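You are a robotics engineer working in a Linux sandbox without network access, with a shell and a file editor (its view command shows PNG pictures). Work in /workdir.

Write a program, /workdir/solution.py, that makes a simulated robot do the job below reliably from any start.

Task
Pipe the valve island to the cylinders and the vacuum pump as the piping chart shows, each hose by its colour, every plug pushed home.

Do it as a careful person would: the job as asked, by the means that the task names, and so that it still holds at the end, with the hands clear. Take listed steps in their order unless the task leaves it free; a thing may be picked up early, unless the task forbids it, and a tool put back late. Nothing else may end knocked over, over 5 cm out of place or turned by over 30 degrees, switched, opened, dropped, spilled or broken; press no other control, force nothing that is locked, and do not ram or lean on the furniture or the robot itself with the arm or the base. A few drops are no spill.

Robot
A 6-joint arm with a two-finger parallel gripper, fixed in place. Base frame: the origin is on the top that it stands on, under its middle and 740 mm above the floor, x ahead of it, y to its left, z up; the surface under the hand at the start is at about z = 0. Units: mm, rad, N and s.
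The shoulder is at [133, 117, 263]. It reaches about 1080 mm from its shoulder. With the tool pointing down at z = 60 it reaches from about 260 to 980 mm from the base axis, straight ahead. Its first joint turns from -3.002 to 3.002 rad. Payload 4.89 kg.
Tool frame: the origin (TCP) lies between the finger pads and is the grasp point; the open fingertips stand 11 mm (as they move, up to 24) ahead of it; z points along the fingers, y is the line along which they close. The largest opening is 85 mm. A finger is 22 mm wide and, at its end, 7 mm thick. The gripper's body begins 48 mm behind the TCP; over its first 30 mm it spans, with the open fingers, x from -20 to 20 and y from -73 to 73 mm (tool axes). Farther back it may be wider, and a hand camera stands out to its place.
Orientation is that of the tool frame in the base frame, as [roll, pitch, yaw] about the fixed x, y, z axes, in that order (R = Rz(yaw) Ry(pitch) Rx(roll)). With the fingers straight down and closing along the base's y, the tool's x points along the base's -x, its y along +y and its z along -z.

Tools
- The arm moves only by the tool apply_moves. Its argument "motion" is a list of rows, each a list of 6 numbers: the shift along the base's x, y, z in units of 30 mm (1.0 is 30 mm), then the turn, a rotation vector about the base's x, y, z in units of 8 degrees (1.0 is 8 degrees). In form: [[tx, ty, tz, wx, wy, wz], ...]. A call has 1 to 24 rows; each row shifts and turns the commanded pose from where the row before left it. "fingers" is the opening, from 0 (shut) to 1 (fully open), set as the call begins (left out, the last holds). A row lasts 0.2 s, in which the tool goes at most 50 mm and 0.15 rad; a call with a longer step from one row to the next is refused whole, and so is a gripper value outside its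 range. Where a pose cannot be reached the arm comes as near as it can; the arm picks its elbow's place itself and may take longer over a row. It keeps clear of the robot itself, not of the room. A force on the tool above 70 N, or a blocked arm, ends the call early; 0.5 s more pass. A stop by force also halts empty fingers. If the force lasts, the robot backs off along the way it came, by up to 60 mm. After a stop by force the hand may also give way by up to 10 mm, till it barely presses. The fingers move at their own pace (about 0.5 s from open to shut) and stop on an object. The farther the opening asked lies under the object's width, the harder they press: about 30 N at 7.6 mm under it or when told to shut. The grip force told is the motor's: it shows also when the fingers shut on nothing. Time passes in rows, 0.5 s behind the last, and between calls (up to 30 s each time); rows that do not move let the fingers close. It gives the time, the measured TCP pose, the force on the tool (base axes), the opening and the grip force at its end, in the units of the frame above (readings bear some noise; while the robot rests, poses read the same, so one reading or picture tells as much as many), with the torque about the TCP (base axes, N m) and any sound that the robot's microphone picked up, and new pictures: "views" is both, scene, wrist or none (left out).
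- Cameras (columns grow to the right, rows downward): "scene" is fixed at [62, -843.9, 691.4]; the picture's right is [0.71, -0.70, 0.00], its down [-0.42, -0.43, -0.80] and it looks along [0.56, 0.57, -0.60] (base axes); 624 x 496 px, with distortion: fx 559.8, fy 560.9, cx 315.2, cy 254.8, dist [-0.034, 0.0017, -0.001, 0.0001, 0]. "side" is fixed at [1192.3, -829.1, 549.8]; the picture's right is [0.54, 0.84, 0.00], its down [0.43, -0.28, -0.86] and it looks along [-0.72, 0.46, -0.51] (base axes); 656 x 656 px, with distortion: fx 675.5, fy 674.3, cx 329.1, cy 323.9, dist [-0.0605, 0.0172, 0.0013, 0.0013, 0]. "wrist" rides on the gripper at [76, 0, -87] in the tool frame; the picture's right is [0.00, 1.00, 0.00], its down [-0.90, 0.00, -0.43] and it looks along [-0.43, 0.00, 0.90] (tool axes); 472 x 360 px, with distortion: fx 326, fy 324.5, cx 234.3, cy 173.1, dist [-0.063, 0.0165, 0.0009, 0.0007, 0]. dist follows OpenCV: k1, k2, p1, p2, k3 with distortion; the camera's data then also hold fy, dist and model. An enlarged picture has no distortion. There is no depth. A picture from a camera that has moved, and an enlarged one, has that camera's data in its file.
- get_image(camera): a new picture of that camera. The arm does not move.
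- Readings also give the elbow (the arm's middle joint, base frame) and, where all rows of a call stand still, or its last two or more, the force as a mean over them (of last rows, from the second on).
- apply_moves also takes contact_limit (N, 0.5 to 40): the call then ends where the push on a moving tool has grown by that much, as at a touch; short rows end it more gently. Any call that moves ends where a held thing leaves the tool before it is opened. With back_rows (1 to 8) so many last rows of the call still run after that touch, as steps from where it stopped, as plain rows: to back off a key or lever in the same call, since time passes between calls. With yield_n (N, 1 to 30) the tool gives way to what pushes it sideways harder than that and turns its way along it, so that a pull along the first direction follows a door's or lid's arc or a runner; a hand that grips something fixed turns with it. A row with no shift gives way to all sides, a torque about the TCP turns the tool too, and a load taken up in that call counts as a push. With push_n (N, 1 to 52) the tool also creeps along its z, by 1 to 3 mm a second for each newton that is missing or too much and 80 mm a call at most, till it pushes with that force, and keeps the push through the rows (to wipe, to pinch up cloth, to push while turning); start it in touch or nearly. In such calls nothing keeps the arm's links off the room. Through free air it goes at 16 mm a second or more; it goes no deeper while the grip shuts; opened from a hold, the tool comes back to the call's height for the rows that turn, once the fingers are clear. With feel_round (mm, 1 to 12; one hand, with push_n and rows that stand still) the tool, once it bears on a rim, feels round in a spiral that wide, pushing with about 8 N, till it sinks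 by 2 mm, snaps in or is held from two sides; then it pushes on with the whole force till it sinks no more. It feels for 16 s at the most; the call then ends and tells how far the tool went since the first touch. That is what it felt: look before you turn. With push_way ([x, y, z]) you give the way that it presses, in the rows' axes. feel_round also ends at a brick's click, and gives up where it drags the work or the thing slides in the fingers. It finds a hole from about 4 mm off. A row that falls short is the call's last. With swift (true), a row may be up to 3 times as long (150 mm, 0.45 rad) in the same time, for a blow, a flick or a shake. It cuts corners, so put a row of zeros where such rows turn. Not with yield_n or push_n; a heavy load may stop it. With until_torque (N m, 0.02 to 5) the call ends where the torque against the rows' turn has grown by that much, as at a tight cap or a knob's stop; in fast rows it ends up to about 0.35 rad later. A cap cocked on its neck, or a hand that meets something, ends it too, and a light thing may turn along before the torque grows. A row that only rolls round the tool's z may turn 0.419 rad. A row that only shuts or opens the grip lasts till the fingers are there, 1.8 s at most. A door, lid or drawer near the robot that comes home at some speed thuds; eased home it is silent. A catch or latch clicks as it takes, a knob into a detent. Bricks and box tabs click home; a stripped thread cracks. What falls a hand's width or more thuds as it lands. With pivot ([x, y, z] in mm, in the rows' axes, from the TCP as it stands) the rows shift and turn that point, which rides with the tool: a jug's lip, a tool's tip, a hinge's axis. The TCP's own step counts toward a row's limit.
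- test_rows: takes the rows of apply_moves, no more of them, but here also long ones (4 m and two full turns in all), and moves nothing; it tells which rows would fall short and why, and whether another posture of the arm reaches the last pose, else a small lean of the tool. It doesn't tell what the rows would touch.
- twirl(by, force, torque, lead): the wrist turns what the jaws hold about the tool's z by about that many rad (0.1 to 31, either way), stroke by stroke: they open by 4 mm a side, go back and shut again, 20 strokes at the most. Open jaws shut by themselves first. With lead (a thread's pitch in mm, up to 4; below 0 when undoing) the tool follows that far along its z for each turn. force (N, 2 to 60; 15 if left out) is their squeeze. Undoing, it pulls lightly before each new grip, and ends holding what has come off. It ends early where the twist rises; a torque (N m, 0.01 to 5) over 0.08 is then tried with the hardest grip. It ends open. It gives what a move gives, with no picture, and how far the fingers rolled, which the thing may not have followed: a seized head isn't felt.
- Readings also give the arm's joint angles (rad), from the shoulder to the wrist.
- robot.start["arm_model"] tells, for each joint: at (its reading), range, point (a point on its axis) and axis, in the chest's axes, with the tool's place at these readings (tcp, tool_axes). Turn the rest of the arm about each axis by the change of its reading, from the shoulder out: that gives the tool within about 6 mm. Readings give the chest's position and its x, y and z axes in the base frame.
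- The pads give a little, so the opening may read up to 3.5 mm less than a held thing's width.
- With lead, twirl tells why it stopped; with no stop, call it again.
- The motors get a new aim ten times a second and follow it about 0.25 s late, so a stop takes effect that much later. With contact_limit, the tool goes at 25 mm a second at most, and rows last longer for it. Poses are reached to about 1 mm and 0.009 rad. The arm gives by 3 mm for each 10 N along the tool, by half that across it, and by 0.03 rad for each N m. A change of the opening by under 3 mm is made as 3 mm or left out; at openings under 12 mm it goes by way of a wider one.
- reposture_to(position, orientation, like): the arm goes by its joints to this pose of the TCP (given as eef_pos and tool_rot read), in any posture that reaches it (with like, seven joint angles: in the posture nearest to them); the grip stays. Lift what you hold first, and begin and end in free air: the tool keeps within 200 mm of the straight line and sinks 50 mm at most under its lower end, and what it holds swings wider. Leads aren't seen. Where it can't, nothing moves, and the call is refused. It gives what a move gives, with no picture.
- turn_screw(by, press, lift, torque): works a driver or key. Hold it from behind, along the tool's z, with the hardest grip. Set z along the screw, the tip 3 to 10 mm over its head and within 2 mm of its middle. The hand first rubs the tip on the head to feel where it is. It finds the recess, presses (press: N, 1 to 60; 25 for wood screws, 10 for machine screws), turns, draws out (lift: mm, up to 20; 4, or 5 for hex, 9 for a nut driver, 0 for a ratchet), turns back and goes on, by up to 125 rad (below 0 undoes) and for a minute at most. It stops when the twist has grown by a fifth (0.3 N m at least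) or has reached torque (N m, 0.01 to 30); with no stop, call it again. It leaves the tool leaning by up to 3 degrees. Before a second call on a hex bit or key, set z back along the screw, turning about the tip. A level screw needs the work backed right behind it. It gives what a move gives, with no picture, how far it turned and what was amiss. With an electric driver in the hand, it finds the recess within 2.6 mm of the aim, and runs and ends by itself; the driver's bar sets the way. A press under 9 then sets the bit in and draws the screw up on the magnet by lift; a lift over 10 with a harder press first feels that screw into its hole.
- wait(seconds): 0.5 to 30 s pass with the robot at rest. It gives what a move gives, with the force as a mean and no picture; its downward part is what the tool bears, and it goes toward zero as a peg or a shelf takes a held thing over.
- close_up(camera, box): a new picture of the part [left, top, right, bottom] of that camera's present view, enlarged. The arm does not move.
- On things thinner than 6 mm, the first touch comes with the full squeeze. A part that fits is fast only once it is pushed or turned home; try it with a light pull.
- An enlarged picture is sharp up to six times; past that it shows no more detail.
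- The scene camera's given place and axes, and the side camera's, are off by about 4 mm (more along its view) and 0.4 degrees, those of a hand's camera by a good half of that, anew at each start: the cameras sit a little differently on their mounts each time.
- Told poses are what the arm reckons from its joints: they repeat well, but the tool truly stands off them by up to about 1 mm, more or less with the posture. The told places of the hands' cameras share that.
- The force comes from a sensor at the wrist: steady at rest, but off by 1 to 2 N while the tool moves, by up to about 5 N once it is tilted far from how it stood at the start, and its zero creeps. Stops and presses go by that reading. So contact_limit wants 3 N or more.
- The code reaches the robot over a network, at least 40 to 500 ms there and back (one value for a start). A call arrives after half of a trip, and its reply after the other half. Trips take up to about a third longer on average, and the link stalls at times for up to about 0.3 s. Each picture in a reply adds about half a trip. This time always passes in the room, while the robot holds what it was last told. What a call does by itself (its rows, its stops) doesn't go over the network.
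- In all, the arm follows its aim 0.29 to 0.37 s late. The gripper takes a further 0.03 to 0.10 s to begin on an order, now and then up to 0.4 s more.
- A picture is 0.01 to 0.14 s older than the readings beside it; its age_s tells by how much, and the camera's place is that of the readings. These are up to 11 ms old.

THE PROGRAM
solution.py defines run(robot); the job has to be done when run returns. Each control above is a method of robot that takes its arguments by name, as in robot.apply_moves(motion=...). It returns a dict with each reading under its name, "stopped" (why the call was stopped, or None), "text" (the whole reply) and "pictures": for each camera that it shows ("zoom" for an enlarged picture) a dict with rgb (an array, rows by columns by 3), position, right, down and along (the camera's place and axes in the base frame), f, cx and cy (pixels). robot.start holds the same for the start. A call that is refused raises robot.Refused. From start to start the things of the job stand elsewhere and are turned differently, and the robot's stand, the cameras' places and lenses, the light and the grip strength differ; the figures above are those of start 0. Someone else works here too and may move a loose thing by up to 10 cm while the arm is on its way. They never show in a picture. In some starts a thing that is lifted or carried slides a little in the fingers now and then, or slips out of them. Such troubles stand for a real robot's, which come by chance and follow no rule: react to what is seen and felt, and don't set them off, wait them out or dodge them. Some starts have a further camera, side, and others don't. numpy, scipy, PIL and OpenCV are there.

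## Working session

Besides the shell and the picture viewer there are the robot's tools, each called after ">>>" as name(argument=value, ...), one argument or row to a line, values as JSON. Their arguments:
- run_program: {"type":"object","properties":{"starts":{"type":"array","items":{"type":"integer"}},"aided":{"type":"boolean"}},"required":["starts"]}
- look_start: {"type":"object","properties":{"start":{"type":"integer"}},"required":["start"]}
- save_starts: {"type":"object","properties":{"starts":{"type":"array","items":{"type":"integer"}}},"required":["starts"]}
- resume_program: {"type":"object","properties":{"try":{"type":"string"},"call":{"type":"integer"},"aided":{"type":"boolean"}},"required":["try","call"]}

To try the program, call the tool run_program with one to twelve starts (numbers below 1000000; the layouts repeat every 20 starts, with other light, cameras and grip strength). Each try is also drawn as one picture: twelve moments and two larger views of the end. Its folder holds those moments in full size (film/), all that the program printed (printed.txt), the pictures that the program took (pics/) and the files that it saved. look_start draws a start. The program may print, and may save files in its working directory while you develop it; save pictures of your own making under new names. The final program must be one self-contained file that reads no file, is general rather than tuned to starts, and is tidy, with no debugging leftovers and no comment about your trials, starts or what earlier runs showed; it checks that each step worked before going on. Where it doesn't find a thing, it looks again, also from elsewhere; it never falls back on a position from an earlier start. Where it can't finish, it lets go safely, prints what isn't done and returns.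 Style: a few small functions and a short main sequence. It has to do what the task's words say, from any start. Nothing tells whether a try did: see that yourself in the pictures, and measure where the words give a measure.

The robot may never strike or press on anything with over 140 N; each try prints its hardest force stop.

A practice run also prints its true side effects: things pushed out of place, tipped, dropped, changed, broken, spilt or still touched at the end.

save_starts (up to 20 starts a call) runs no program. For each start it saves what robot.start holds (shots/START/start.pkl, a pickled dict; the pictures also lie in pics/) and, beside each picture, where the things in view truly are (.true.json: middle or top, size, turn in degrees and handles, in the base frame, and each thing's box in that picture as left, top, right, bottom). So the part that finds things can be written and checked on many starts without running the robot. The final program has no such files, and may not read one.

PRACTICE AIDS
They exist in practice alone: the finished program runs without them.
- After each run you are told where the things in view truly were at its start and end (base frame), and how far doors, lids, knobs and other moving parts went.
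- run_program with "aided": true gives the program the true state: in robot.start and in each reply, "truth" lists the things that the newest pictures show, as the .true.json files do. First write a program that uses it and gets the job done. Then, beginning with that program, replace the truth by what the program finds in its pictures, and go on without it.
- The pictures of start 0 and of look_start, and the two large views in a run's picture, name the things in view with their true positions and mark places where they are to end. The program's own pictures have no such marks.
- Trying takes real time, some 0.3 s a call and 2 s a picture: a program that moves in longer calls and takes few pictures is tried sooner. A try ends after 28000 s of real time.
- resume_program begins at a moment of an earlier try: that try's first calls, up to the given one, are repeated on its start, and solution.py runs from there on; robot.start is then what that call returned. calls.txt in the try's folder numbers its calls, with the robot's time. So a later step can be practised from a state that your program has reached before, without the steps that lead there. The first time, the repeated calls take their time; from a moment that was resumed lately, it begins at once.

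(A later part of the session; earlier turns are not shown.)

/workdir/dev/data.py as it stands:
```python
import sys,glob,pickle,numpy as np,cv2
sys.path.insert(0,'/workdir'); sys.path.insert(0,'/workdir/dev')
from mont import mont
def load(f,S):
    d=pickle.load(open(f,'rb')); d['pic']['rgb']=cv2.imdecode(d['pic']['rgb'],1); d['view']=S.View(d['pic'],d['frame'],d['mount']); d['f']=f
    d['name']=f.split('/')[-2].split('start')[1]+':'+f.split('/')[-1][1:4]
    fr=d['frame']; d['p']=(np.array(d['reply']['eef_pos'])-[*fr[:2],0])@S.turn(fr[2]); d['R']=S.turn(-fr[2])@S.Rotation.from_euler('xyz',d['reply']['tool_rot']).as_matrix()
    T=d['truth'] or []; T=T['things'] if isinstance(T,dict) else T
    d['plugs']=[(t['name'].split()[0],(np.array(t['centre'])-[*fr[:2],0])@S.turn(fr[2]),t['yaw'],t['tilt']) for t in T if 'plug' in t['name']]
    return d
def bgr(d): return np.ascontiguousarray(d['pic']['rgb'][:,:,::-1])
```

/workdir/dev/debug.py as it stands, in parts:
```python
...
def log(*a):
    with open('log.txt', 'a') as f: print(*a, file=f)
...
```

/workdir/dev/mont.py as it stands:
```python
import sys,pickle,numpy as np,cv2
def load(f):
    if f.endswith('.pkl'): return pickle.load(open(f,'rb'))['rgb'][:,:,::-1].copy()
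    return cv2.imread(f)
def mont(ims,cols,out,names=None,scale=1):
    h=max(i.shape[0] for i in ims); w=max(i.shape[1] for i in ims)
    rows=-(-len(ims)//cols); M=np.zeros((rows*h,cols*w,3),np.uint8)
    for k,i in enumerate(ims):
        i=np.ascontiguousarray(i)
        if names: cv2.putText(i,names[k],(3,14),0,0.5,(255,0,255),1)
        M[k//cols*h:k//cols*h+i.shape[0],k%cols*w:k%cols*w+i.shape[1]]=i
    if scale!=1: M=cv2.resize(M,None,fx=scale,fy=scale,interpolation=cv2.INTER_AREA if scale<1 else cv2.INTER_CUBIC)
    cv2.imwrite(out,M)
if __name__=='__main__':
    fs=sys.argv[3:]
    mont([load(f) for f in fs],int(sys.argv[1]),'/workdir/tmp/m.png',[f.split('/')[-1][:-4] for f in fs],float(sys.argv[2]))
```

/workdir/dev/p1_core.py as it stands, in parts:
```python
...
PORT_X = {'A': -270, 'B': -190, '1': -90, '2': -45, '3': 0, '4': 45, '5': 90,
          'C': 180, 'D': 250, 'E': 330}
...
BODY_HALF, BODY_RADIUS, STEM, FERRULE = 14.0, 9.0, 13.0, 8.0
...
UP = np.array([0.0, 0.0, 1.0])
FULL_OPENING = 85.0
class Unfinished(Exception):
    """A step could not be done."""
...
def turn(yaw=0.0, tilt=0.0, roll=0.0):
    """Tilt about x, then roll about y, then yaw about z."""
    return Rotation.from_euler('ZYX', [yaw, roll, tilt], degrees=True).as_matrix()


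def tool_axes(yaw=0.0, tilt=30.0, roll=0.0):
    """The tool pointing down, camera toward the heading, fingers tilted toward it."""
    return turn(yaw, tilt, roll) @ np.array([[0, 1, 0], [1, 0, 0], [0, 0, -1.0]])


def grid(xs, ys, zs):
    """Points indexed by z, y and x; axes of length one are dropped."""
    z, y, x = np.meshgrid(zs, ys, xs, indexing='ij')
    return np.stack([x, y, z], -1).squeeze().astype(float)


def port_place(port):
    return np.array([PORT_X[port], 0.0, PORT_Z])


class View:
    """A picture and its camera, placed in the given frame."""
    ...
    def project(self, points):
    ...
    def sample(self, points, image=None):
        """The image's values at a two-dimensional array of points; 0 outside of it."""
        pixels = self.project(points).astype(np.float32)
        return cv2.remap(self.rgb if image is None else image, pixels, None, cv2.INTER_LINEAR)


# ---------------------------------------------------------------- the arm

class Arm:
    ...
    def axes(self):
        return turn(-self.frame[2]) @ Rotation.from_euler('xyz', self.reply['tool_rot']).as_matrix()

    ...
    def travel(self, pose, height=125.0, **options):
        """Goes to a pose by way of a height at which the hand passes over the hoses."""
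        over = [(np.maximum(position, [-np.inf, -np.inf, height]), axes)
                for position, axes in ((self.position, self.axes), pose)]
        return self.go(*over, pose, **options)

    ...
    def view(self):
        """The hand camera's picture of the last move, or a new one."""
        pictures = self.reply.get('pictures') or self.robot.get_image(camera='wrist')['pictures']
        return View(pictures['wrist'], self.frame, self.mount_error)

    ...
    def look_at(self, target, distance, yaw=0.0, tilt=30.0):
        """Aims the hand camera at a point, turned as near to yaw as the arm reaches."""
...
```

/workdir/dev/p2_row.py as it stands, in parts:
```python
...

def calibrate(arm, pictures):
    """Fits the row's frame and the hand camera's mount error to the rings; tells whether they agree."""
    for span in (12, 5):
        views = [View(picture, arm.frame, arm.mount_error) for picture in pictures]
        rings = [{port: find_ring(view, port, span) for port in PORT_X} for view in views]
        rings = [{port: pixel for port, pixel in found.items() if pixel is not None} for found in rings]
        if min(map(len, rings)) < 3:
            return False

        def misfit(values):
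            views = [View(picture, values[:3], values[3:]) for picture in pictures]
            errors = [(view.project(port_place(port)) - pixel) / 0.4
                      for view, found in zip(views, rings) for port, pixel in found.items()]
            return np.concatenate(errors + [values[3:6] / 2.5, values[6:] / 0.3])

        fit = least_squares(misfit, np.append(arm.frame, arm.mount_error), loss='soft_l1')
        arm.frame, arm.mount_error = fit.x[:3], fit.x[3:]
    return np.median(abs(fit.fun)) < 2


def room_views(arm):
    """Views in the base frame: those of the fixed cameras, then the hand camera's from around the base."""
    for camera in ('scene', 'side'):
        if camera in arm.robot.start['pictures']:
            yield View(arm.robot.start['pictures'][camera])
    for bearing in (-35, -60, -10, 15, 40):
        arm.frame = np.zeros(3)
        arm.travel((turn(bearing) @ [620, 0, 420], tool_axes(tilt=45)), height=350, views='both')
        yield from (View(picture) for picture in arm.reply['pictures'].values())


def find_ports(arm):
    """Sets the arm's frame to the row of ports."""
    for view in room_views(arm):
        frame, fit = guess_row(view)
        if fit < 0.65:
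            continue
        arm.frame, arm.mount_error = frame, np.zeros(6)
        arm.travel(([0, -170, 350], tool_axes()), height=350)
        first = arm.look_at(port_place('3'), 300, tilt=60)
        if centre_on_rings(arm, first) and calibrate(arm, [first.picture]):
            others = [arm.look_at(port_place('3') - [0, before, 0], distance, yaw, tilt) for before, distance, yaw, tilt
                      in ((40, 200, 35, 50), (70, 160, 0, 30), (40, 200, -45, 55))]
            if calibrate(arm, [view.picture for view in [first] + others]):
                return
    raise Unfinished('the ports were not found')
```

View /workdir/tmp/m.png

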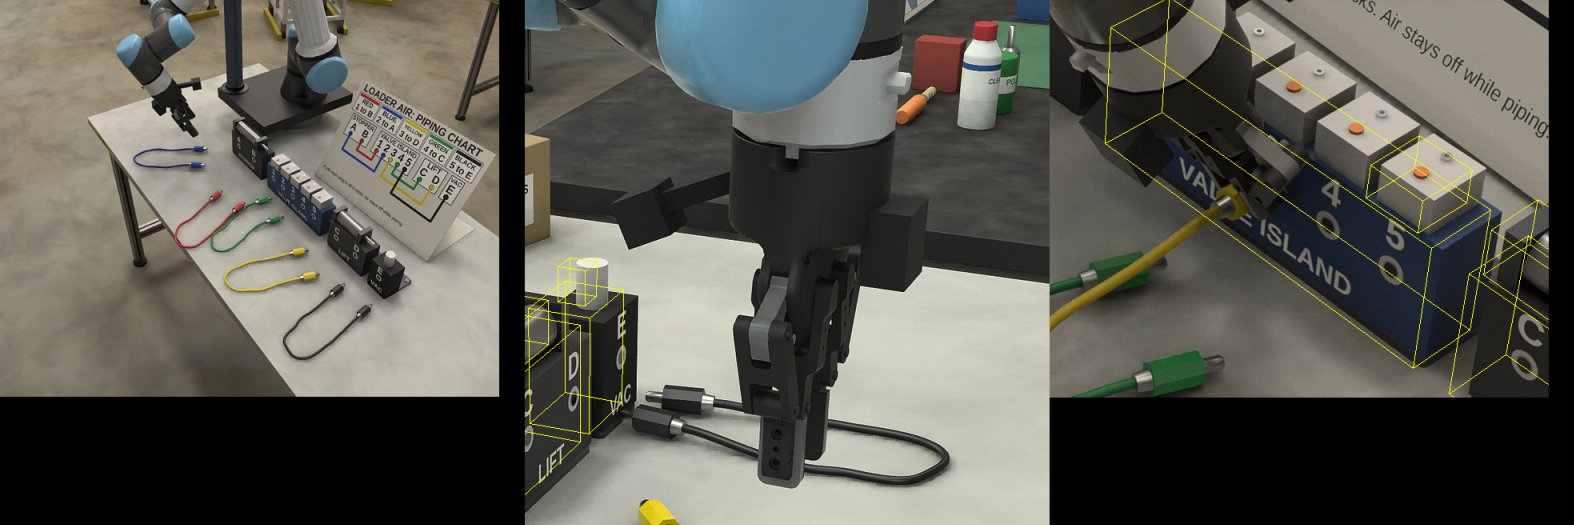

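```bash
cd /workdir
cat > dev/p3_plugs.py <<'EOF'

# ---------------------------------------------------------------- seeing colours and the chart

COLOURS = ('red', 'green', 'blue', 'yellow', 'black')


def colour_masks(view):
    """For each hose colour, how surely each pixel has it, from 0 to 1."""
    rgb = cv2.GaussianBlur(view.rgb, (0, 0), 0.7) + 4
    light = rgb.min(2)
    rgb /= np.median(rgb[light >= np.percentile(light, 70)], axis=0)
    r, g, b = np.log(rgb).transpose(2, 0, 1)
    leads = {'red': r - np.maximum(g, b) - 0.45,
             'green': g - np.maximum(r, b) - 0.2,
             'blue': b - np.maximum(r, g) - 0.27,
             'yellow': np.minimum(np.minimum(r, g) - b - 0.4, 0.5 - abs(r - g))}
    masks = {colour: np.clip(0.5 + lead / 0.2, 0, 1) for colour, lead in leads.items()}
    grey = rgb.max(2)
    backdrop = cv2.blur(cv2.morphologyEx(grey, cv2.MORPH_CLOSE, np.ones((65, 65))), (31, 31))
    dark = np.clip(0.5 + (0.57 - grey / np.clip(backdrop, 0.6, 1.1)) / 0.15, 0, 1)
    masks['black'] = dark * (1 - cv2.dilate(np.max(list(masks.values()), 0), np.ones((5, 5))))
    return masks


def chart_dots(view):
    """The round dots at which the chart's lines end, as (column, row, colour) from left to right."""
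    dots = []
    around = np.linspace(0, 2 * np.pi, 32, endpoint=False)
    for colour, mask in colour_masks(view).items():
        mask = np.uint8(cv2.resize(mask, None, fx=3, fy=3) > 0.5)
        radius = cv2.GaussianBlur(cv2.distanceTransform(mask, cv2.DIST_L2, 5), (0, 0), 1.5)
        for row, column in np.argwhere((radius == cv2.dilate(radius, np.ones((31, 31)))) & (radius > 8) & (radius < 24)):
            circle = [column, row] + 2 * radius[row, column] * np.c_[np.cos(around), np.sin(around)]
            if cv2.remap(mask, np.float32([circle]), None, cv2.INTER_NEAREST).mean() < 0.27:
                dots.append((column, row, colour))
    return sorted(dots)


def piping_in(view):
    """Each port's hose colour, from the chart's line of ten dots, or None."""
    dots = chart_dots(view)
    for (x0, y0, _), (x1, y1, _) in product(dots, dots):
        if x1 > x0 + 400:
            line = [colour for x, y, colour in dots if x0 <= x <= x1 and abs(y0 + (y1 - y0) * (x - x0) / (x1 - x0) - y) < 9]
            if len(line) == 10 and set(line[2:7]) == set(line[:2] + line[7:]) == set(COLOURS):
                return dict(zip(PORT_X, line))
    return None


def read_chart(arm):
    """Looks at the chart behind the row; gives each port's hose colour."""
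    for (distance, tilt), x in product(((340, 65), (300, 72), (400, 60)), (0, -100, 100, -200, 200)):
        piping = piping_in(arm.look_at(np.array([x, 130, 150]), distance, tilt=tilt))
        if piping:
            return piping
    raise Unfinished('the piping chart could not be read')


# ---------------------------------------------------------------- seeing plugs and hoses

Plug = namedtuple('Plug', 'colour middle yaw fit')


class TableMap:
    """The hoses and loose plugs in a picture taken from above with the fingers wide open."""

    def __init__(self, view, used_ports):
        self.view, self.masks = view, colour_masks(view)
        height, width = view.rgb.shape[:2]
        finger = np.array([[0, 0.74], [0.14, 0.62], [0.22, 0.58], [0.3, 0.6], [0.3, 0.8], [0.2, 1], [0, 1]])
        fingers = [finger * [width, height], ([1, 0] + finger * [-1, 1]) * [width, height]]
        blocks = view.project(grid((-313, 363), (-1.5, 80), (0, 60, 120)))
        self.seen = 1 - self.outline(fingers + [blocks])
        self.seen[[0, -1]] = self.seen[:, [0, -1]] = 0
        in_ports = self.outline([view.project(port_place(port) + grid((-11, 11), (-38, 0), (-9, 9))) for port in used_ports])
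        self.masks = {colour: mask * self.seen * (1 - in_ports) for colour, mask in self.masks.items()}
        self.plugs = [plug for colour in COLOURS for plug in self.find_plugs(colour)]

    def outline(self, pixel_groups):
        mask = np.zeros(self.view.rgb.shape[:2], np.float32)
        for pixels in pixel_groups:
            cv2.fillConvexPoly(mask, cv2.convexHull(np.int32(pixels).reshape(-1, 2)), 1)
        return mask

    def find_plugs(self, colour):
        """The two best fits of a plug's outline: a body, a gap at the ferrule, then the hose."""
        x, y, _ = np.moveaxis(grid(range(-14, 15), range(-40, 41), 0), -1, 0)
        body = (abs(x) < BODY_RADIUS) & (abs(y) < BODY_HALF)
        border = ((abs(x) > BODY_RADIUS) | (abs(y) > BODY_HALF)) & (abs(y) < 20) & ((abs(x) > 5) | (colour != 'black'))
        hose, ahead = (abs(x) < 3) & (y < -24), (abs(x) < 3) & (y > 29)
        template = np.float32(sum(weight * part / part.sum()
                                  for weight, part in ((0.8, body), (-0.6, border), (0.2, hose), (-0.1, ahead))))
        table = grid(range(-620, 620, 2), range(-380, 100, 2), 11)
        filled = cv2.GaussianBlur(self.view.sample(table, self.masks[colour]), (0, 0), 3.5)
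        fits = []
        for spot, yaw in product(table[(filled == cv2.dilate(filled, np.ones((9, 9)))) & (filled > 0.45) & (filled < 0.99)],
                                 range(-180, 180, 3)):
            patch = spot + grid(range(-32, 33), range(-58, 59), 0) @ turn(yaw).T
            match = cv2.matchTemplate(self.view.sample(patch, self.masks[colour]), template, cv2.TM_CCORR)
            for row, column in np.argwhere((match == cv2.dilate(match, np.ones((11, 11)))) & (match > 0.52)):
                fits.append(Plug(colour, patch[row + 40, column + 14] - 2 * UP, yaw, match[row, column]))
        plugs = []
        for plug in sorted(fits, key=lambda plug: -plug.fit):
            if all(max(abs((plug.middle - other.middle) @ turn(other.yaw))[:2] / [15, 24]) > 1 for other in plugs):
                plugs.append(plug)
        return plugs[:2]

    def trace(self, plug, length):
        """Places and headings along the hose behind a plug, every 5 mm as far as it is seen."""
        others = np.max([mask for colour, mask in self.masks.items() if colour != plug.colour], 0)
        support = np.maximum(self.masks[plug.colour], 0.4 * others)
        path = [(plug.middle + turn(plug.yaw) @ [0, -25, -3], plug.yaw)]
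        bends = np.arange(-24, 25, 3)
        for _ in range(length // 5):
            place, yaw = path[-1]
            feelers = np.array([grid((-2, 0, 2), range(-15, -2, 2), 0).reshape(-1, 3) @ turn(yaw + bend).T for bend in bends])
            fits = self.view.sample(place + feelers, support).mean(1) - abs(bends) / 400
            if fits.max() < 0.3:
                break
            yaw += bends[fits.argmax()]
            path.append((place + turn(yaw) @ [0, -5, 0], yaw))
        return path


def plug_edges():
    """Points on the edges that a plug shows from above, and the directions across those edges."""
    corners = [(-BODY_RADIUS, 3.73), (-3.73, BODY_RADIUS), (3.73, BODY_RADIUS), (BODY_RADIUS, 3.73)]
    along = [np.linspace([x, -12, z], [x, 13, z], 8) for x, z in corners]
    along += [np.linspace([x, 18, 0], [x, 24, 0], 3) for x in (-4, 4)]
    across = [np.linspace([x0, y, z0], [x1, y, z1], 7)[1:-1]
              for (x0, z0), (x1, z1) in zip(corners, corners[1:]) for y in (-BODY_HALF, BODY_HALF)]
    across += [np.linspace([-2, BODY_HALF + STEM, 0], [2, BODY_HALF + STEM, 0], 8)]
    along, across = np.vstack(along), np.vstack(across)
    return np.vstack([along, across]), np.array([[1, 0, 0]] * len(along) + [[0, 1, 0]] * len(across))


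def fit_plug(view, middle, axes, slides, rises, pitches):
    """Fits a plug's edges near a guessed pose; gives its middle, its axes and the share of edges seen."""
    points, normals = plug_edges()
    pixel = np.linalg.norm(middle - view.position) / view.focal[0]

    def blurred(blur):
        blur = max(blur, 0.7 * pixel)
        return blur, cv2.GaussianBlur(np.sqrt(view.rgb), (0, 0), blur / pixel)

    def contrast(shifts, pitch, yaw, blur, image):
        sides = [view.sample(middle + (shifts.reshape(-1, 1, 3) + (points + side * normals) @ turn(yaw, pitch).T) @ axes.T, image)
                 for side in (-blur, blur)]
        step = np.linalg.norm(sides[0] - sides[1], axis=-1)
        return (step / (step + 2)).mean(1)

    coarse, fine = blurred(0.45), blurred(0.2)
    shifts = grid(np.arange(-2.4, 2.5, 0.6), slides, rises).reshape(-1, 3)
    fits = np.array([contrast(shifts, pitch, 0, *coarse) for pitch in pitches])
    i, j = np.unravel_index(fits.argmax(), fits.shape)
    pose = np.append(shifts[j], [pitches[i], 0])
    for level in (coarse, fine):
        fit = minimize(lambda p: -contrast(p[:3], p[3], p[4], *level)[0], pose, method='Nelder-Mead',
                       options={'initial_simplex': pose + np.eye(6, 5) * [0.3, 0.3, 1, 2, 1], 'xatol': 0.02})
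        pose = fit.x
    return middle + axes @ pose[:3], axes @ turn(pose[4], pose[3]), -fit.fun

EOF
cat dev/p1_core.py dev/p2_row.py dev/p3_plugs.py > dev/lib.py
cat > dev/t_find.py <<'EOF'
from data import *
import lib as S, time
np.set_printoptions(precision=1,suppress=True)
bad=[];E=[];t=time.time();n=0;good=[]
for run in sorted(glob.glob(sys.argv[1])):
    ds=[load(f,S) for f in sorted(glob.glob(run+'/v*wrist.pkl'))]
    print(run,S.piping_in(ds[4]['view']),len(S.chart_dots(ds[4]['view'])))
    for d in ds[5:]:
        if d['reply']['width']<80: continue
        v=d['view']; n+=1
        used=[p for p in S.PORT_X if any(np.linalg.norm(c-S.port_place(p))<25 for _,c,_,_ in d['plugs'])]
        m=S.TableMap(v,used); T=[(col,c,yaw) for col,c,yaw,_ in d['plugs'] if c[2]<30]; msg=''
        for p in m.plugs:
            c=p.middle+S.turn(p.yaw)@[0,2.5,0]
            e=[(np.linalg.norm((c-tc)[:2]),(p.yaw-ty+180)%360-180) for col,tc,ty in T if col==p.colour]
            if not e or min(e)[0]>6 or abs(min(e)[1])>12: msg+=' false %s %s %d %.2f %s'%(p.colour,p.middle,p.yaw,p.fit,np.array(min(e)) if e else '')
            else: E.append(min(e)); good.append(p.fit)
        for col,tc,ty in T:
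            if v.sample(tc+S.grid((-10,0,10),(-20,0,15),0)@S.turn(ty).T,m.seen).min()>.9 and not any(p.colour==col and np.linalg.norm(p.middle-tc)<9 for p in m.plugs): msg+=' missed %s %s'%(col,tc)
        if msg:
            print(d['name'],msg); im=bgr(d)
            for p in m.plugs:
                cv2.polylines(im,[np.int32(v.project(p.middle+np.array([[-9,-14,0],[9,-14,0],[9,14,0],[0,27,0],[-9,14,0]])@S.turn(p.yaw).T))],True,(255,0,255))
                cv2.polylines(im,[np.int32(v.project([q for q,_ in m.trace(p,200)]))],False,(255,255,0))
            bad.append((im,d['name']))
print(n,(time.time()-t)/n,len(E),np.sqrt((np.array(E)**2).mean(0)),np.percentile(good,[0,1,5,50])*100)
if bad: mont([b[0] for b in bad[:12]],4,'/workdir/tmp/m.png',[b[1] for b in bad],0.8)
EOF
cat > dev/t_hand.py <<'EOF'
from data import *
import lib as S, time
np.set_printoptions(precision=1,suppress=True)
t=time.time();E=[]
for f in sorted(glob.glob(sys.argv[1]+'/v*zoom.pkl')):
    d=load(f,S); A=d['R']@S.tool_axes().T; mid=d['p']+A@[0,11.5,-18]
    m,ax,q=S.fit_plug(d['view'],mid,A,np.arange(-10,8,.6),np.arange(-6,11,2.),np.arange(-20,31,5.))
    if not d['plugs']: continue
    col,c,yaw,tilt=min(d['plugs'],key=lambda p:np.linalg.norm(p[1]-mid))
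    e=np.append(m+2.5*ax[:,1]-c,np.degrees(np.arcsin(ax[2,1]))-(90-tilt)); E.append(np.append(e,q*100))
    if abs(e[2])>1.2 or abs(e[3])>2.5 or q<.45: print(d['name'],col,(m-mid)@A,'err',e,'tilt',tilt,'q %.2f'%q)
E=np.array(E); print(len(E),np.percentile(E,[10,50,90],axis=0),(time.time()-t)/len(E))
EOF
cd dev; python3 t_hand.py '/workdir/runs/005*' & python3 t_find.py '/workdir/runs/005*' > /tmp/o.txt; wait; cut -c1-170 /tmp/o.txt
```

```text
0:027 red [ 1.7 -0.5 -0.5] err [ 1.9  0.7 -1.  -2.9] tilt 90 q 0.41
0:041 green [-0.5  0.4 -0.6] err [-0.2  1.1 -1.6 -1.9] tilt 90 q 0.56
0:113 green [-2.  -1.1 11.1] err [ -4.7 -16.8  19.4  24.4] tilt 93 q 0.26
0:128 black [-0.9  0.2 -5.7] err [-0.6  0.9  0.3  5.3] tilt 92 q 0.61
10:068 green [ 1.9 -0.2 -0.3] err [ 1.8 -0.4 -0.7 -0.3] tilt 91 q 0.45
10:082 blue [ 2.3 -1.   1.4] err [ 2.6 -1.  -0.2  3.5] tilt 91 q 0.55
10:096 blue [ 2.1 -2.6 -2.9] err [ 2.4 -0.6  0.2 -5.2] tilt 86 q 0.45
10:140 black [ 2.2 -1.1 -0.3] err [ 2.3 -1.3 -1.9 -1.7] tilt 90 q 0.60
17:013 red [1.4 0.2 1.3] err [1.6 0.5 0.2 3.6] tilt 91 q 0.61
17:055 green [-1.8 -0.8  3.6] err [ 16.4 -16.8  60.3  -9.4] tilt 90 q 0.28
17:084 blue [ 1.2 -2.6  1.4] err [ 0.8  0.2  0.5 -4.5] tilt 87 q 0.45
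17:112 yellow [ 1.4 -0.4  0.9] err [1.8 0.  0.5 3.5] tilt 91 q 0.48
17:126 black [ 0.9 -0.9  5.8] err [ 0.9 -0.1 -0.3 15. ] tilt 110 q 0.39
19:027 red [1.  0.1 0.9] err [ 0.8 -0.7 -0.1  2.6] tilt 90 q 0.49
19:055 green [ 1.1 -0.2  0.9] err [ 1.5 -1.  -0.   3.1] tilt 91 q 0.48
19:083 blue [ 2.7 -0.8 -4.5] err [ 2.5 -0.9 -0.5 -0.5] tilt 91 q 0.42
19:097 yellow [ 2.3 -1.7 -6.7] err [  2.2  -1.1  -0.6 -13.6] tilt 84 q 0.47
19:125 black [ 1.8 -0.8  9.7] err [ 1.6 -0.8  7.2 11.2] tilt 110 q 0.40
6:013 red [ 0.7 -0.3  0.9] err [ 0.4 -0.2 -0.4  3.7] tilt 91 q 0.60
6:027 red [ 2.5 -1.  -2.2] err [ 2.3 -1.4 -0.7 -1.3] tilt 90 q 0.41
6:101 yellow [ 0.6 -1.  -0.3] err [ 1.  -1.6 -0.7 -3. ] tilt 89 q 0.57
6:115 yellow [ 0.9 -0.3  1.3] err [ 0.6 -0.7 -0.6 -2.5] tilt 87 q 0.59
6:143 black [ 0.8 -1.  -0.7] err [ 1.2 -1.4 -1.   4.3] tilt 93 q 0.50
9:013 red [-1.7 -0.6  0.9] err [-1.2 -1.2  0.2  2.6] tilt 90 q 0.55
9:075 blue [-1.4 -0.9  0.3] err [-1.7 -0.4 -0.8  2.6] tilt 91 q 0.56
9:119 yellow [-0.4 -0.9  1. ] err [-0.6 -0.5  0.1  3. ] tilt 91 q 0.48
9:133 black [-1.7 -0.8 -0. ] err [-1.1 -1.  -0.7 18.1] tilt 100 q 0.54
53 [[-0.7 -1.4 -0.8 -2.8 41.6]
 [ 1.2 -0.6 -0.   1.9 53.7]
 [ 2.4  0.7  0.7  4.2 60.1]] 0.4367195390305429
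/workdir/runs/005_start0 {'A': 'blue', 'B': 'red', '1': 'red', '2': 'blue', '3': 'yellow', '4': 'green', '5': 'black', 'C': 'green', 'D': 'yellow', 'E': 'black'} 27
0:008  false red [-70. -64.   9.] -168 0.77 [   3.8 -179. ] false green [ -9.9 -93.    9. ] -174 0.60 [   5.5 -173. ]
0:022  false green [ -5. -94.   9.] -180 0.69 [   2.8 -179. ] false green [ 69.8 -95.1   9. ] -3 0.53 [ 6.1 -2. ]
0:036  false green [ 75. -96.   9.] -180 0.75 [   3.7 -179. ] false yellow [ 127.  -137.9    9. ] -3 0.58 [  7.8 -24. ]
0:062  false yellow [ 134. -142.    9.] -159 0.72 [  4.6 179. ]
0:064  false blue [-234.  -80.    9.] -144 0.74 [   3.2 -178. ]
0:076  false black [-448.   98.    9.] 3 0.95 [818.  49.]
0:137  false black [ 359.9 -310.9    9. ] 93 0.52 [141.7 170. ]
/workdir/runs/005_start10 {'A': 'blue', 'B': 'red', '1': 'red', '2': 'blue', '3': 'yellow', '4': 'green', '5': 'black', 'C': 'green', 'D': 'yellow', 'E': 'black'} 35
10:008  false red [-113.9  -43.     9. ] -177 0.77 [   6. -179.]
10:020  false blue [-133.  -150.1    9. ] -87 0.61 [  4.7 -67. ]
10:035  false black [259.6 -78.7   9. ] -27 0.59 [23.6  5. ]
10:036  false green [  77. -100.    9.] -180 0.75 [   5.7 -180. ]
10:048  false black [260. -80.   9.] -30 0.58 [24.4  3. ]
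10:062  false black [260. -80.   9.] -30 0.60 [24.4  3. ]
10:076  false black [-441.  -40.    9.] -90 0.76 [714.7 -57. ] false black [-504.  -37.    9.] 90 0.75 [782.8 123. ]
10:089  false black [-442.2   94.9    9. ] -3 0.65 [734.7  30. ]
10:090  false black [-436.   -34.7    9. ] -177 0.75 [ 712.1 -144. ] false black [-503.3  -36.8    9. ] 93 0.74 [782.1 126. ]
10:104  false blue [-50.1 -46.3   9. ] -51 0.69 [  5.2 -18. ]
10:105  false yellow [ 185.  -168.1    9. ] -177 0.73 [  5.7 179. ]
10:117  false black [ 25. -14.   9.] -90 0.60 [252.4 -57. ]
10:135  false black [ 345.5 -100.8    9. ] 147 0.73 [   4.5 -180. ]
10:147  false black [  8. -17.   9.] -180 0.57 [ 288.4 -125. ]
10:170  false yellow [171.  -52.1   9. ] -174 0.64 [   5.3 -138. ]
/workdir/runs/005_start17 {'A': 'blue', 'B': 'red', '1': 'red', '2': 'blue', '3': 'yellow', '4': 'green', '5': 'black', 'C': 'green', 'D': 'yellow', 'E': 'black'} 46
17:008  false red [-98.1 -51.    9. ] -177 0.77 [  4. 179.]
17:020  false blue [-220. -141.    9.] -180 0.74 [   7. -178.]
17:022  false green [ -49.6 -134.9    9. ] -159 0.73 [   4.8 -180. ] false blue [-153.  -125.8    9. ] -99 0.59 [  2.4 -99. ]
17:034  false blue [-155.  -140.1    9. ] -177 0.73 [   7. -179.]
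17:036  false red [-206.4 -118.4    9. ] -162 0.52 
17:048  missed green [ 47.2 -23.8  10. ]
17:056  false green [ 51.8 -34.    9. ] -3 0.67 [ 10.8 -42. ]
17:077  false black [-440.3   92.4    9. ] 87 0.67 [782.7  66. ] false black [-416.   93.    9.] -90 0.61 [ 754.8 -111. ]
17:092  false black [ 375.8 -112.3    9. ] 27 0.77 [6.7 6. ]
17:093  false yellow [  89.9 -165.     9. ] -174 0.73 [   4.8 -178. ]
17:105  false black [-80.9 -18.    9. ] -177 0.62 [403.4 162. ]
17:106  false black [ 375.8 -112.3    9. ] 27 0.77 [6.7 6. ]
17:119  false black [ 307.5 -139.3    9. ] -156 0.75 [   7. -177.]
17:133  false black [ 86.1 -51.2   9. ] 6 0.56 [204.7  47. ]
/workdir/runs/005_start19 {'A': 'blue', 'B': 'red', '1': 'red', '2': 'blue', '3': 'yellow', '4': 'green', '5': 'black', 'C': 'green', 'D': 'yellow', 'E': 'black'} 52
19:008  false red [-143.   -87.7    9. ] -165 0.77 [  5.5 179. ]
19:036  false green [ 41.  -91.9   9. ] -174 0.73 [   4.4 -180. ] false yellow [ 102. -116.    9.] -180 0.62 [   1.3 -155. ]
19:062  false yellow [ 256.2 -133.6    9. ] 36 0.69 [  6.5 112. ]
19:092  false black [247.    0.5   9. ] -84 0.82 [108.2 -61. ]
19:106  false black [ 392.1 -109.     9. ] -15 0.75 [6.5 8. ]
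19:118  false black [ 398.6 -110.2    9. ] 168 0.62 [   5.2 -169. ]
19:132  false blue [-72.  -52.4   9. ] -15 0.56 
/workdir/runs/005_start6 None 75
6:007  false blue [-364.9  -83.9    9. ] -177 0.61 [  11.1 -143. ]
6:021  false blue [-365.9  -84.     9. ] -177 0.61 [  10.4 -143. ]
6:096  false black [277.  -78.2   9. ] 171 0.72 [  7.7 162. ]
6:124  false black [361.9 -67.    9. ] -177 0.69 [  5.4 174. ]
6:137  false black [ 204.3 -170.6    9. ] 132 0.62 [ 90. 179.]
6:138  false black [ 205.  -167.3    9. ] 132 0.72 [ 87.3 179. ]
/workdir/runs/005_start9 {'A': 'blue', 'B': 'red', '1': 'red', '2': 'blue', '3': 'yellow', '4': 'green', '5': 'black', 'C': 'green', 'D': 'yellow', 'E': 'black'} 32
9:070  false blue [-253.  -126.3    9. ] -162 0.74 [   5.5 -178. ]
9:112  false yellow [ -3. -51.   9.] 0 0.56 [200.2  53. ]
9:113  false yellow [-18.1 -69.2   9. ] -6 0.58 [209.5  47. ]
9:114  false black [ 332.4 -155.4    9. ] -9 0.79 [9.6 9. ]
9:126  false black [ 334.3 -155.1    9. ] -147 0.55 [   8.2 -129. ]
9:140  false yellow [  32.9 -121.4    9. ] 60 0.55 
9:163  false black [249.3 -75.3   9. ] 135 0.73 [ 45.2 168. ]
192 0.3877710998058319 429 [2.1 1.7] [56.2 60.6 71.4 92.8]
```

View /workdir/tmp/m.png

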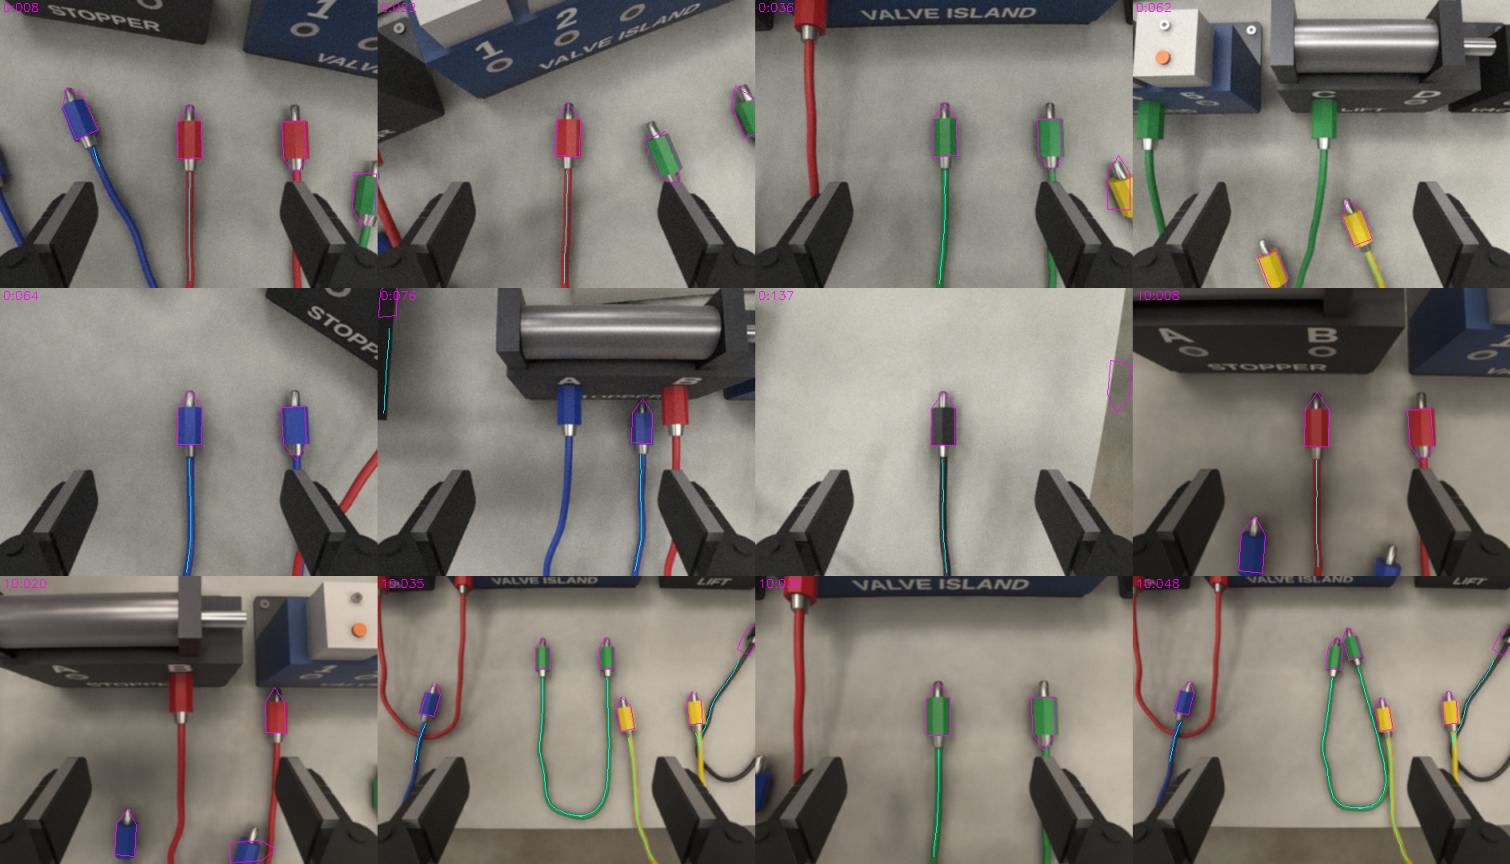

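```bash
cd /workdir && python3 - <<'EOF'
s=open('dev/p1_core.py').read()
i=s.index('# ---------------------------------------------------------------- the arm')
s=s[:i]+'''def pose_of(position, yaw=0.0, tilt=30.0, roll=0.0):
    return np.array([*position, yaw, tilt, roll], float)


def shifted(pose, by):
    return pose + np.append(by, np.zeros(3))


def hand_is_clear(pose, opening, used_ports=()):
    """Whether the hand keeps off the blocks and the chart, and from under the plugs in used ports."""
    half = opening / 2
    tips, joints, knuckles = (grid(np.linspace(-x, x, 4), (-y, y), z) for x, y, z in
                              ((11, half + 7, 23), (12, half + 13, -15), (20, min(half + 45, 73), -48)))
    parts = [np.linspace(tips, joints, 5), np.linspace(joints, knuckles, 5),
             grid((-40, 0, 40), (-45, 45), (-80, -160)),
             grid((68, 98), (-14, 14), (-84, -114)), grid(-58, (-22, 22), (-72, -108))]
    x, y, z = (pose[:3] + np.vstack([part.reshape(-1, 3) for part in parts]) @ tool_axes(*pose[3:]).T).T
    meets = (x > -314) & (x < 364) & (y > 0) & (z < 124) | (y > 95) & (z < 285)
    for port in used_ports:
        meets |= (abs(x - PORT_X[port]) < 12) & (y > -42) & (z < 62)
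    return not meets.any()


# ---------------------------------------------------------------- the arm

class Arm:
    """The robot's controls and readings in the row's frame. A pose is x, y, z, yaw, tilt, roll."""

    def __init__(self, robot):
        self.robot, self.reply = robot, robot.start
        self.frame, self.mount_error = np.zeros(3), np.zeros(6)
        self.sounds = ''
        self.camera = (self.view().position - self.pose[:3]) @ tool_axes(*self.pose[3:])
        self.camera_axes = self.view().axes @ tool_axes(*self.pose[3:])

    @property
    def pose(self):
        axes = turn(-self.frame[2]) @ Rotation.from_euler('xyz', self.reply['tool_rot']).as_matrix()
        yaw, roll, tilt = Rotation.from_matrix(axes @ tool_axes(tilt=0).T).as_euler('ZYX', degrees=True)
        return pose_of((np.array(self.reply['eef_pos']) - [*self.frame[:2], 0]) @ turn(self.frame[2]), yaw, tilt, roll)

    @property
    def width(self):
        return self.reply['width']

    def heard(self, sound):
        """Whether a sound was heard since it was last asked for."""
        found = sound in self.sounds
        self.sounds = self.sounds.replace(sound, '')
        return found

    def reaches(self, pose):
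        """Whether a pose leaves the elbow bent and the last joint inside its range."""
        axes = turn(self.frame[2]) @ tool_axes(*pose[3:])
        wrist = turn(self.frame[2]) @ pose[:3] + [*self.frame[:2], 0] - 242 * axes[:, 2] - [60, 0, 263]
        swing = np.arctan2(wrist[1], wrist[0]) - np.arcsin(min(1, 134 / np.hypot(*wrist[:2])))
        across = np.array([-np.sin(swing), np.cos(swing), 0])
        link = np.cross(axes[:, 2], across)
        link /= np.linalg.norm(link)
        stretch = np.linalg.norm(wrist - 134 * across - 100 * link)
        return 140 < stretch < 805 and link @ axes[:, 0] < np.cos(np.radians(12))

    def rows(self, poses, pace, swing):
        """The rows that lead through poses, by at most pace mm and swing degrees each."""
        way = [self.pose]
        for pose in poses:
            gap = pose - way[-1]
            count = int(max(np.linalg.norm(gap[:3]) / pace, abs(gap[3:]).sum() / swing)) + 1
            way += list(np.linspace(way[-1], pose, count + 1)[1:])
        to_base = turn(self.frame[2])
        twists = [Rotation.from_matrix(turn(*b[3:]) @ turn(*a[3:]).T).as_rotvec(degrees=True) for a, b in zip(way, way[1:])]
        return np.hstack([np.diff(way, axis=0)[:, :3] @ to_base.T / 30, twists @ to_base.T / 8]).tolist()

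    def can_go(self, *poses):
        return self.reaches(poses[-1]) and 'short' not in self.robot.test_rows(motion=self.rows(poses, 300, 45))['text']

    def go(self, *poses, pace=40.0, opening=None, **options):
        """Goes through poses, if any, and settles; tells whether nothing stopped it."""
        rows = self.rows(poses or [self.pose], pace, 8)[:None if poses else 0] + [[0.0] * 6]
        if opening is not None:
            options['fingers'] = opening / FULL_OPENING
        views = options.pop('views', 'none')
        while rows:
            self.reply = self.robot.apply_moves(motion=rows[:24], views='none' if rows[24:] else views, **options)
            self.sounds += str(self.reply.get('heard', ''))
            if self.reply['stopped'] or 'out of reach' in self.reply['text']:
                return False
            rows = rows[24:]
        return True

    def shift(self, by, **options):
        return self.go(shifted(self.pose, by), **options)

    def way_to(self, pose, height=125.0):
        """The way to a pose by a height at which the hand passes over the hoses."""
        return [shifted(end, max(0, height - end[2]) * UP) for end in (self.pose, pose)] + [pose]

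    def view(self):
        """The hand camera's picture of the last move, or a new one."""
        pictures = self.reply.get('pictures') or self.robot.get_image(camera='wrist')['pictures']
        return View(pictures['wrist'], self.frame, self.mount_error)

    def close_up(self, view, points):
        """A new, enlarged picture of the part of a hand camera's view that holds the points."""
        pixels = np.clip(view.project(points).reshape(-1, 2), 0, view.rgb.shape[1::-1])
        box = [int(value) for value in (*pixels.min(0), *pixels.max(0))]
        return View(self.robot.close_up(camera='wrist', box=box)['pictures']['zoom'], self.frame, self.mount_error)

    def look_at(self, target, distance, yaw=0.0, tilt=30.0):
        """Aims the empty hand's camera at a point, turned as near to yaw as the arm reaches."""
        for roll, swerve in product((0, -15, 15, -30, -45), (0, -20, 20, -40, 40, -60, 60, -85, 85, -120)):
            angles = np.clip(yaw + swerve, -100, 100), tilt, roll
            pose = pose_of(target - tool_axes(*angles) @ (self.camera + distance * self.camera_axes[2]), *angles)
            if hand_is_clear(pose, FULL_OPENING) and self.can_go(*self.way_to(pose)):
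                self.go(*self.way_to(pose), opening=FULL_OPENING, views='wrist')
                return self.view()
        raise Unfinished('the hand camera cannot be brought to look there')

'''
s=s.replace("        rows = self.rows(poses or [self.pose], pace, 8)[:None if poses else 0] + [[0.0] * 6]","        rows = (self.rows(poses, pace, 8) if poses else []) + [[0.0] * 6]")
open('dev/p1_core.py','w').write(s)

s=open('dev/p2_row.py').read()
s=s.replace('''def calibrate(arm, pictures):
    """Fits the row's frame and the hand camera's mount error to the rings; tells whether they agree."""
''','''def column_between_fingers(pictures):
    """The picture column about which the open fingers' inner edges mirror each other."""
    grey = np.log(np.max([picture['rgb'] for picture in pictures], axis=(0, 3)) + 5.0)[262:292]
    slope = cv2.Sobel(cv2.resize(grey, None, fx=5, fy=1, interpolation=cv2.INTER_CUBIC), -1, 1, 0)
    half = slope.shape[1] // 2
    mirror = sum(np.convolve(np.maximum(line[:half], 0), np.maximum(-line[half:], 0)) for line in slope)
    return ((mirror.argmax() + half) / 2 - 2) / 5


def calibrate(arm, pictures):
    """Fits the row's frame and the hand camera's mount error to the rings; tells whether they agree."""
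    column = column_between_fingers(pictures)
    on_tool = dict(pictures[0], position=arm.camera, **dict(zip(('right', 'down', 'along'), arm.camera_axes)))
''')
s=s.replace('''            return np.concatenate(errors + [''','''            if len(pictures) > 1:
                errors.append((View(on_tool, mount_error=values[3:]).project([0, 0, 5])[:1] - column) / 0.1)
            return np.concatenate(errors + [''')
s=s.replace("arm.travel((turn(bearing) @ [620, 0, 420], tool_axes(tilt=45)), height=350, views='both')","arm.go(*arm.way_to(pose_of(turn(bearing) @ [620, 0, 420], tilt=45), 350), views='both')")
s=s.replace("arm.travel(([0, -170, 350], tool_axes()), height=350)","arm.go(*arm.way_to(pose_of([0, -170, 350]), 350))")
open('dev/p2_row.py','w').write(s)

s=open('dev/p3_plugs.py').read()
s=s.replace('''        fits = []
        for spot''','''        fits, likely = [], self.masks[colour] + 0.4 * (1 - self.seen)
        for spot''').replace("self.view.sample(patch, self.masks[colour]), template","self.view.sample(patch, likely), template")
s=s.replace("range(-380, 100, 2)","range(-340, 60, 2)")
i=s.index('def plug_edges')
s=s[:i]+'''def plug_edges(eye):
    """Points on the edges that a plug shows to an eye, and the directions across them, in its own axes."""
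    facets = [turn(roll=45 * k)[:, 2] for k in range(9)]
    corners = [turn(roll=45 * k + 22.5)[:, 2] * BODY_RADIUS / np.cos(np.pi / 8) for k in range(8)]
    shown = [facet @ eye > BODY_RADIUS for facet in facets]
    axis = np.array([0, 1.0, 0])
    side = np.cross(axis, eye) / np.hypot(eye[0], eye[2])
    along = [corners[k] + y * axis for k in range(8) if shown[k] or shown[k + 1] for y in np.linspace(-12, 13, 8)]
    along += [x * side + y * axis for x in (-4, 4) for y in (18, 21, 24)]
    across = [point + end * BODY_HALF * axis for k in range(8) for end in (-1, 1) if shown[k] or end * eye[1] > BODY_HALF + 8
              for point in np.linspace(corners[k - 1], corners[k], 7)[1:-1] if abs(facets[k] @ side) < 0.9]
    across += [x * side + (BODY_HALF + STEM) * axis for x in np.linspace(-2, 2, 8)]
    return np.array(along + across), np.array([side] * len(along) + [axis] * len(across))


def fit_plug(view, middle, axes, shifts, turns):
    """Fits a plug's edges near a guessed pose; gives its middle, its angles off the guess and the fit."""
    pixel = np.linalg.norm(middle - view.position) / view.focal[0]
    shifts = shifts.reshape(-1, 3)

    def blurred(blur):
        blur = max(blur, 0.7 * pixel)
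        return blur, cv2.GaussianBlur(np.sqrt(view.rgb), (0, 0), blur / pixel)

    def contrast(shifts, angles, points, normals, blur, image):
        sides = [middle + (shifts.reshape(-1, 1, 3) + (points + side * normals) @ turn(*angles).T) @ axes.T for side in (-blur, blur)]
        step = np.linalg.norm(view.sample(sides[0], image) - view.sample(sides[1], image), axis=-1)
        return (step / (step + 2)).mean(1)

    def refined(pose, edges):
        for level in (coarse, fine):
            fit = minimize(lambda p: -contrast(p[:3], p[3:], *edges, *level)[0], pose, method='Nelder-Mead',
                           options={'initial_simplex': pose + np.eye(7, 6) * [0.3, 0.3, 1, 1, 2, 3], 'xatol': 0.05})
            pose = fit.x
        return middle + axes @ pose[:3], pose[3:], -fit.fun

    coarse, fine, starts = blurred(0.45), blurred(0.2), []
    for angles in turns:
        edges = plug_edges((view.position - middle) @ axes @ turn(*angles))
        fits = contrast(shifts, angles, *edges, *coarse)
        starts.append((fits.max(), np.append(shifts[fits.argmax()], angles), edges))
    starts.sort(key=lambda start: -start[0])
    return max((refined(pose, edges) for _, pose, edges in starts[:2]), key=lambda fit: fit[2])

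'''
open('dev/p3_plugs.py','w').write(s)
EOF
cat dev/p1_core.py dev/p2_row.py dev/p3_plugs.py > dev/lib.py
cat > dev/t_hand.py <<'EOF'
from data import *
import lib as S, time
np.set_printoptions(precision=1,suppress=True)
t=time.time()
for run in sorted(glob.glob(sys.argv[1])):
    class R: start=pickle.load(open('/workdir/shots/%s/start.pkl'%run.split('start')[1],'rb'))
    arm=S.Arm(R); W=[load(f,S) for f in sorted(glob.glob(run+'/v*wrist.pkl'))]; arm.frame=W[4]['frame']
    ok=S.calibrate(arm,[d['pic'] for d in W[:4]]); E=[]
    for f in sorted(glob.glob(run+'/v*zoom.pkl')):
        d=load(f,S); A=d['R']@S.tool_axes().T; re=lambda p:(S.turn(d['frame'][2])@p+[*(d['frame']-arm.frame)[:2],0])@S.turn(arm.frame[2])
        if not d['plugs'] or d['reply']['width']<15: continue
        mid=re(d['p'])+A@[0,11.5,-18]
        m,an,q=S.fit_plug(S.View(d['pic'],arm.frame,arm.mount_error),mid,A,S.grid(np.arange(-1.8,2,.6),np.arange(-10,8,.6),np.arange(-6,11,2.)),[(0,p,0) for p in range(-20,31,5)])
        col,c,yaw,tilt=min(d['plugs'],key=lambda p:np.linalg.norm(p[1]-mid)); ax=A@S.turn(*an)
        e=np.r_[((m-mid)@A)[0],m+2.5*ax[:,1]-re(c),np.degrees(np.arcsin(ax[2,1]))-(tilt-90),q*100]; E.append(e)
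        if abs(e[3])>1.5 or abs(e[4])>3.5 or q<.42: print('   ',d['name'],col,'err',e,'tilt',tilt,an)
    print(run[-7:],ok,arm.frame,arm.mount_error,np.median(E,0),np.std(E,0))
print(time.time()-t)
EOF
cd dev; python3 t_hand.py '/workdir/runs/005*'
```

```text
_start0 True [ 549.5 -189.2   -0.5] [-1.8 -0.8  3.3  0.2 -0.3 -0.5] [-1.5 -1.2  0.8  0.   1.7 58.3] [0.2 0.3 0.4 0.5 1.1 4.6]
start10 True [ 551.9 -141.     0.1] [ 2.7 -0.5  4.3  0.2  0.  -0.1] [ 1.9  2.2 -0.7  0.   2.  56. ] [0.2 0.4 0.4 0.5 2.1 2.5]
    17:126 black err [ 1.5  1.5 -0.7 -1.9 -0.7 45.4] tilt 110 [-0.3 19.3 -1.4]
start17 True [ 500.7 -290.3    0.2] [1.6 0.1 2.4 0.2 0.  0.3] [ 1.4  1.4  0.2  0.4  1.9 59.8] [0.3 0.2 0.4 0.8 0.9 5. ]
    19:125 black err [  1.6   1.4  -0.4   1.5 -26.7  41.4] tilt 110 [-0.9 -6.9  8.3]
start19 True [ 600.5 -290.9    0.5] [ 0.4 -2.1 -3.3  0.1  0.2  0.6] [ 1.7  1.4 -0.5  0.1  1.5 55.4] [0.2 0.3 0.3 0.6 8.5 5.7]
_start6 True [ 400.3 -291.1    0.6] [-2.2  1.9  1.9  0.1  0.3  0.6] [ 1.4  1.4 -0.9 -0.4  1.6 57.2] [0.1 0.4 0.4 0.4 1.8 3.4]
_start9 True [ 598.6 -241.1    0.4] [1.3 1.9 3.  0.1 0.4 0.5] [-0.6 -0.5 -0.6 -0.3  2.  57. ] [0.3 0.5 0.3 0.3 1.5 1.5]
25.787646055221558
```

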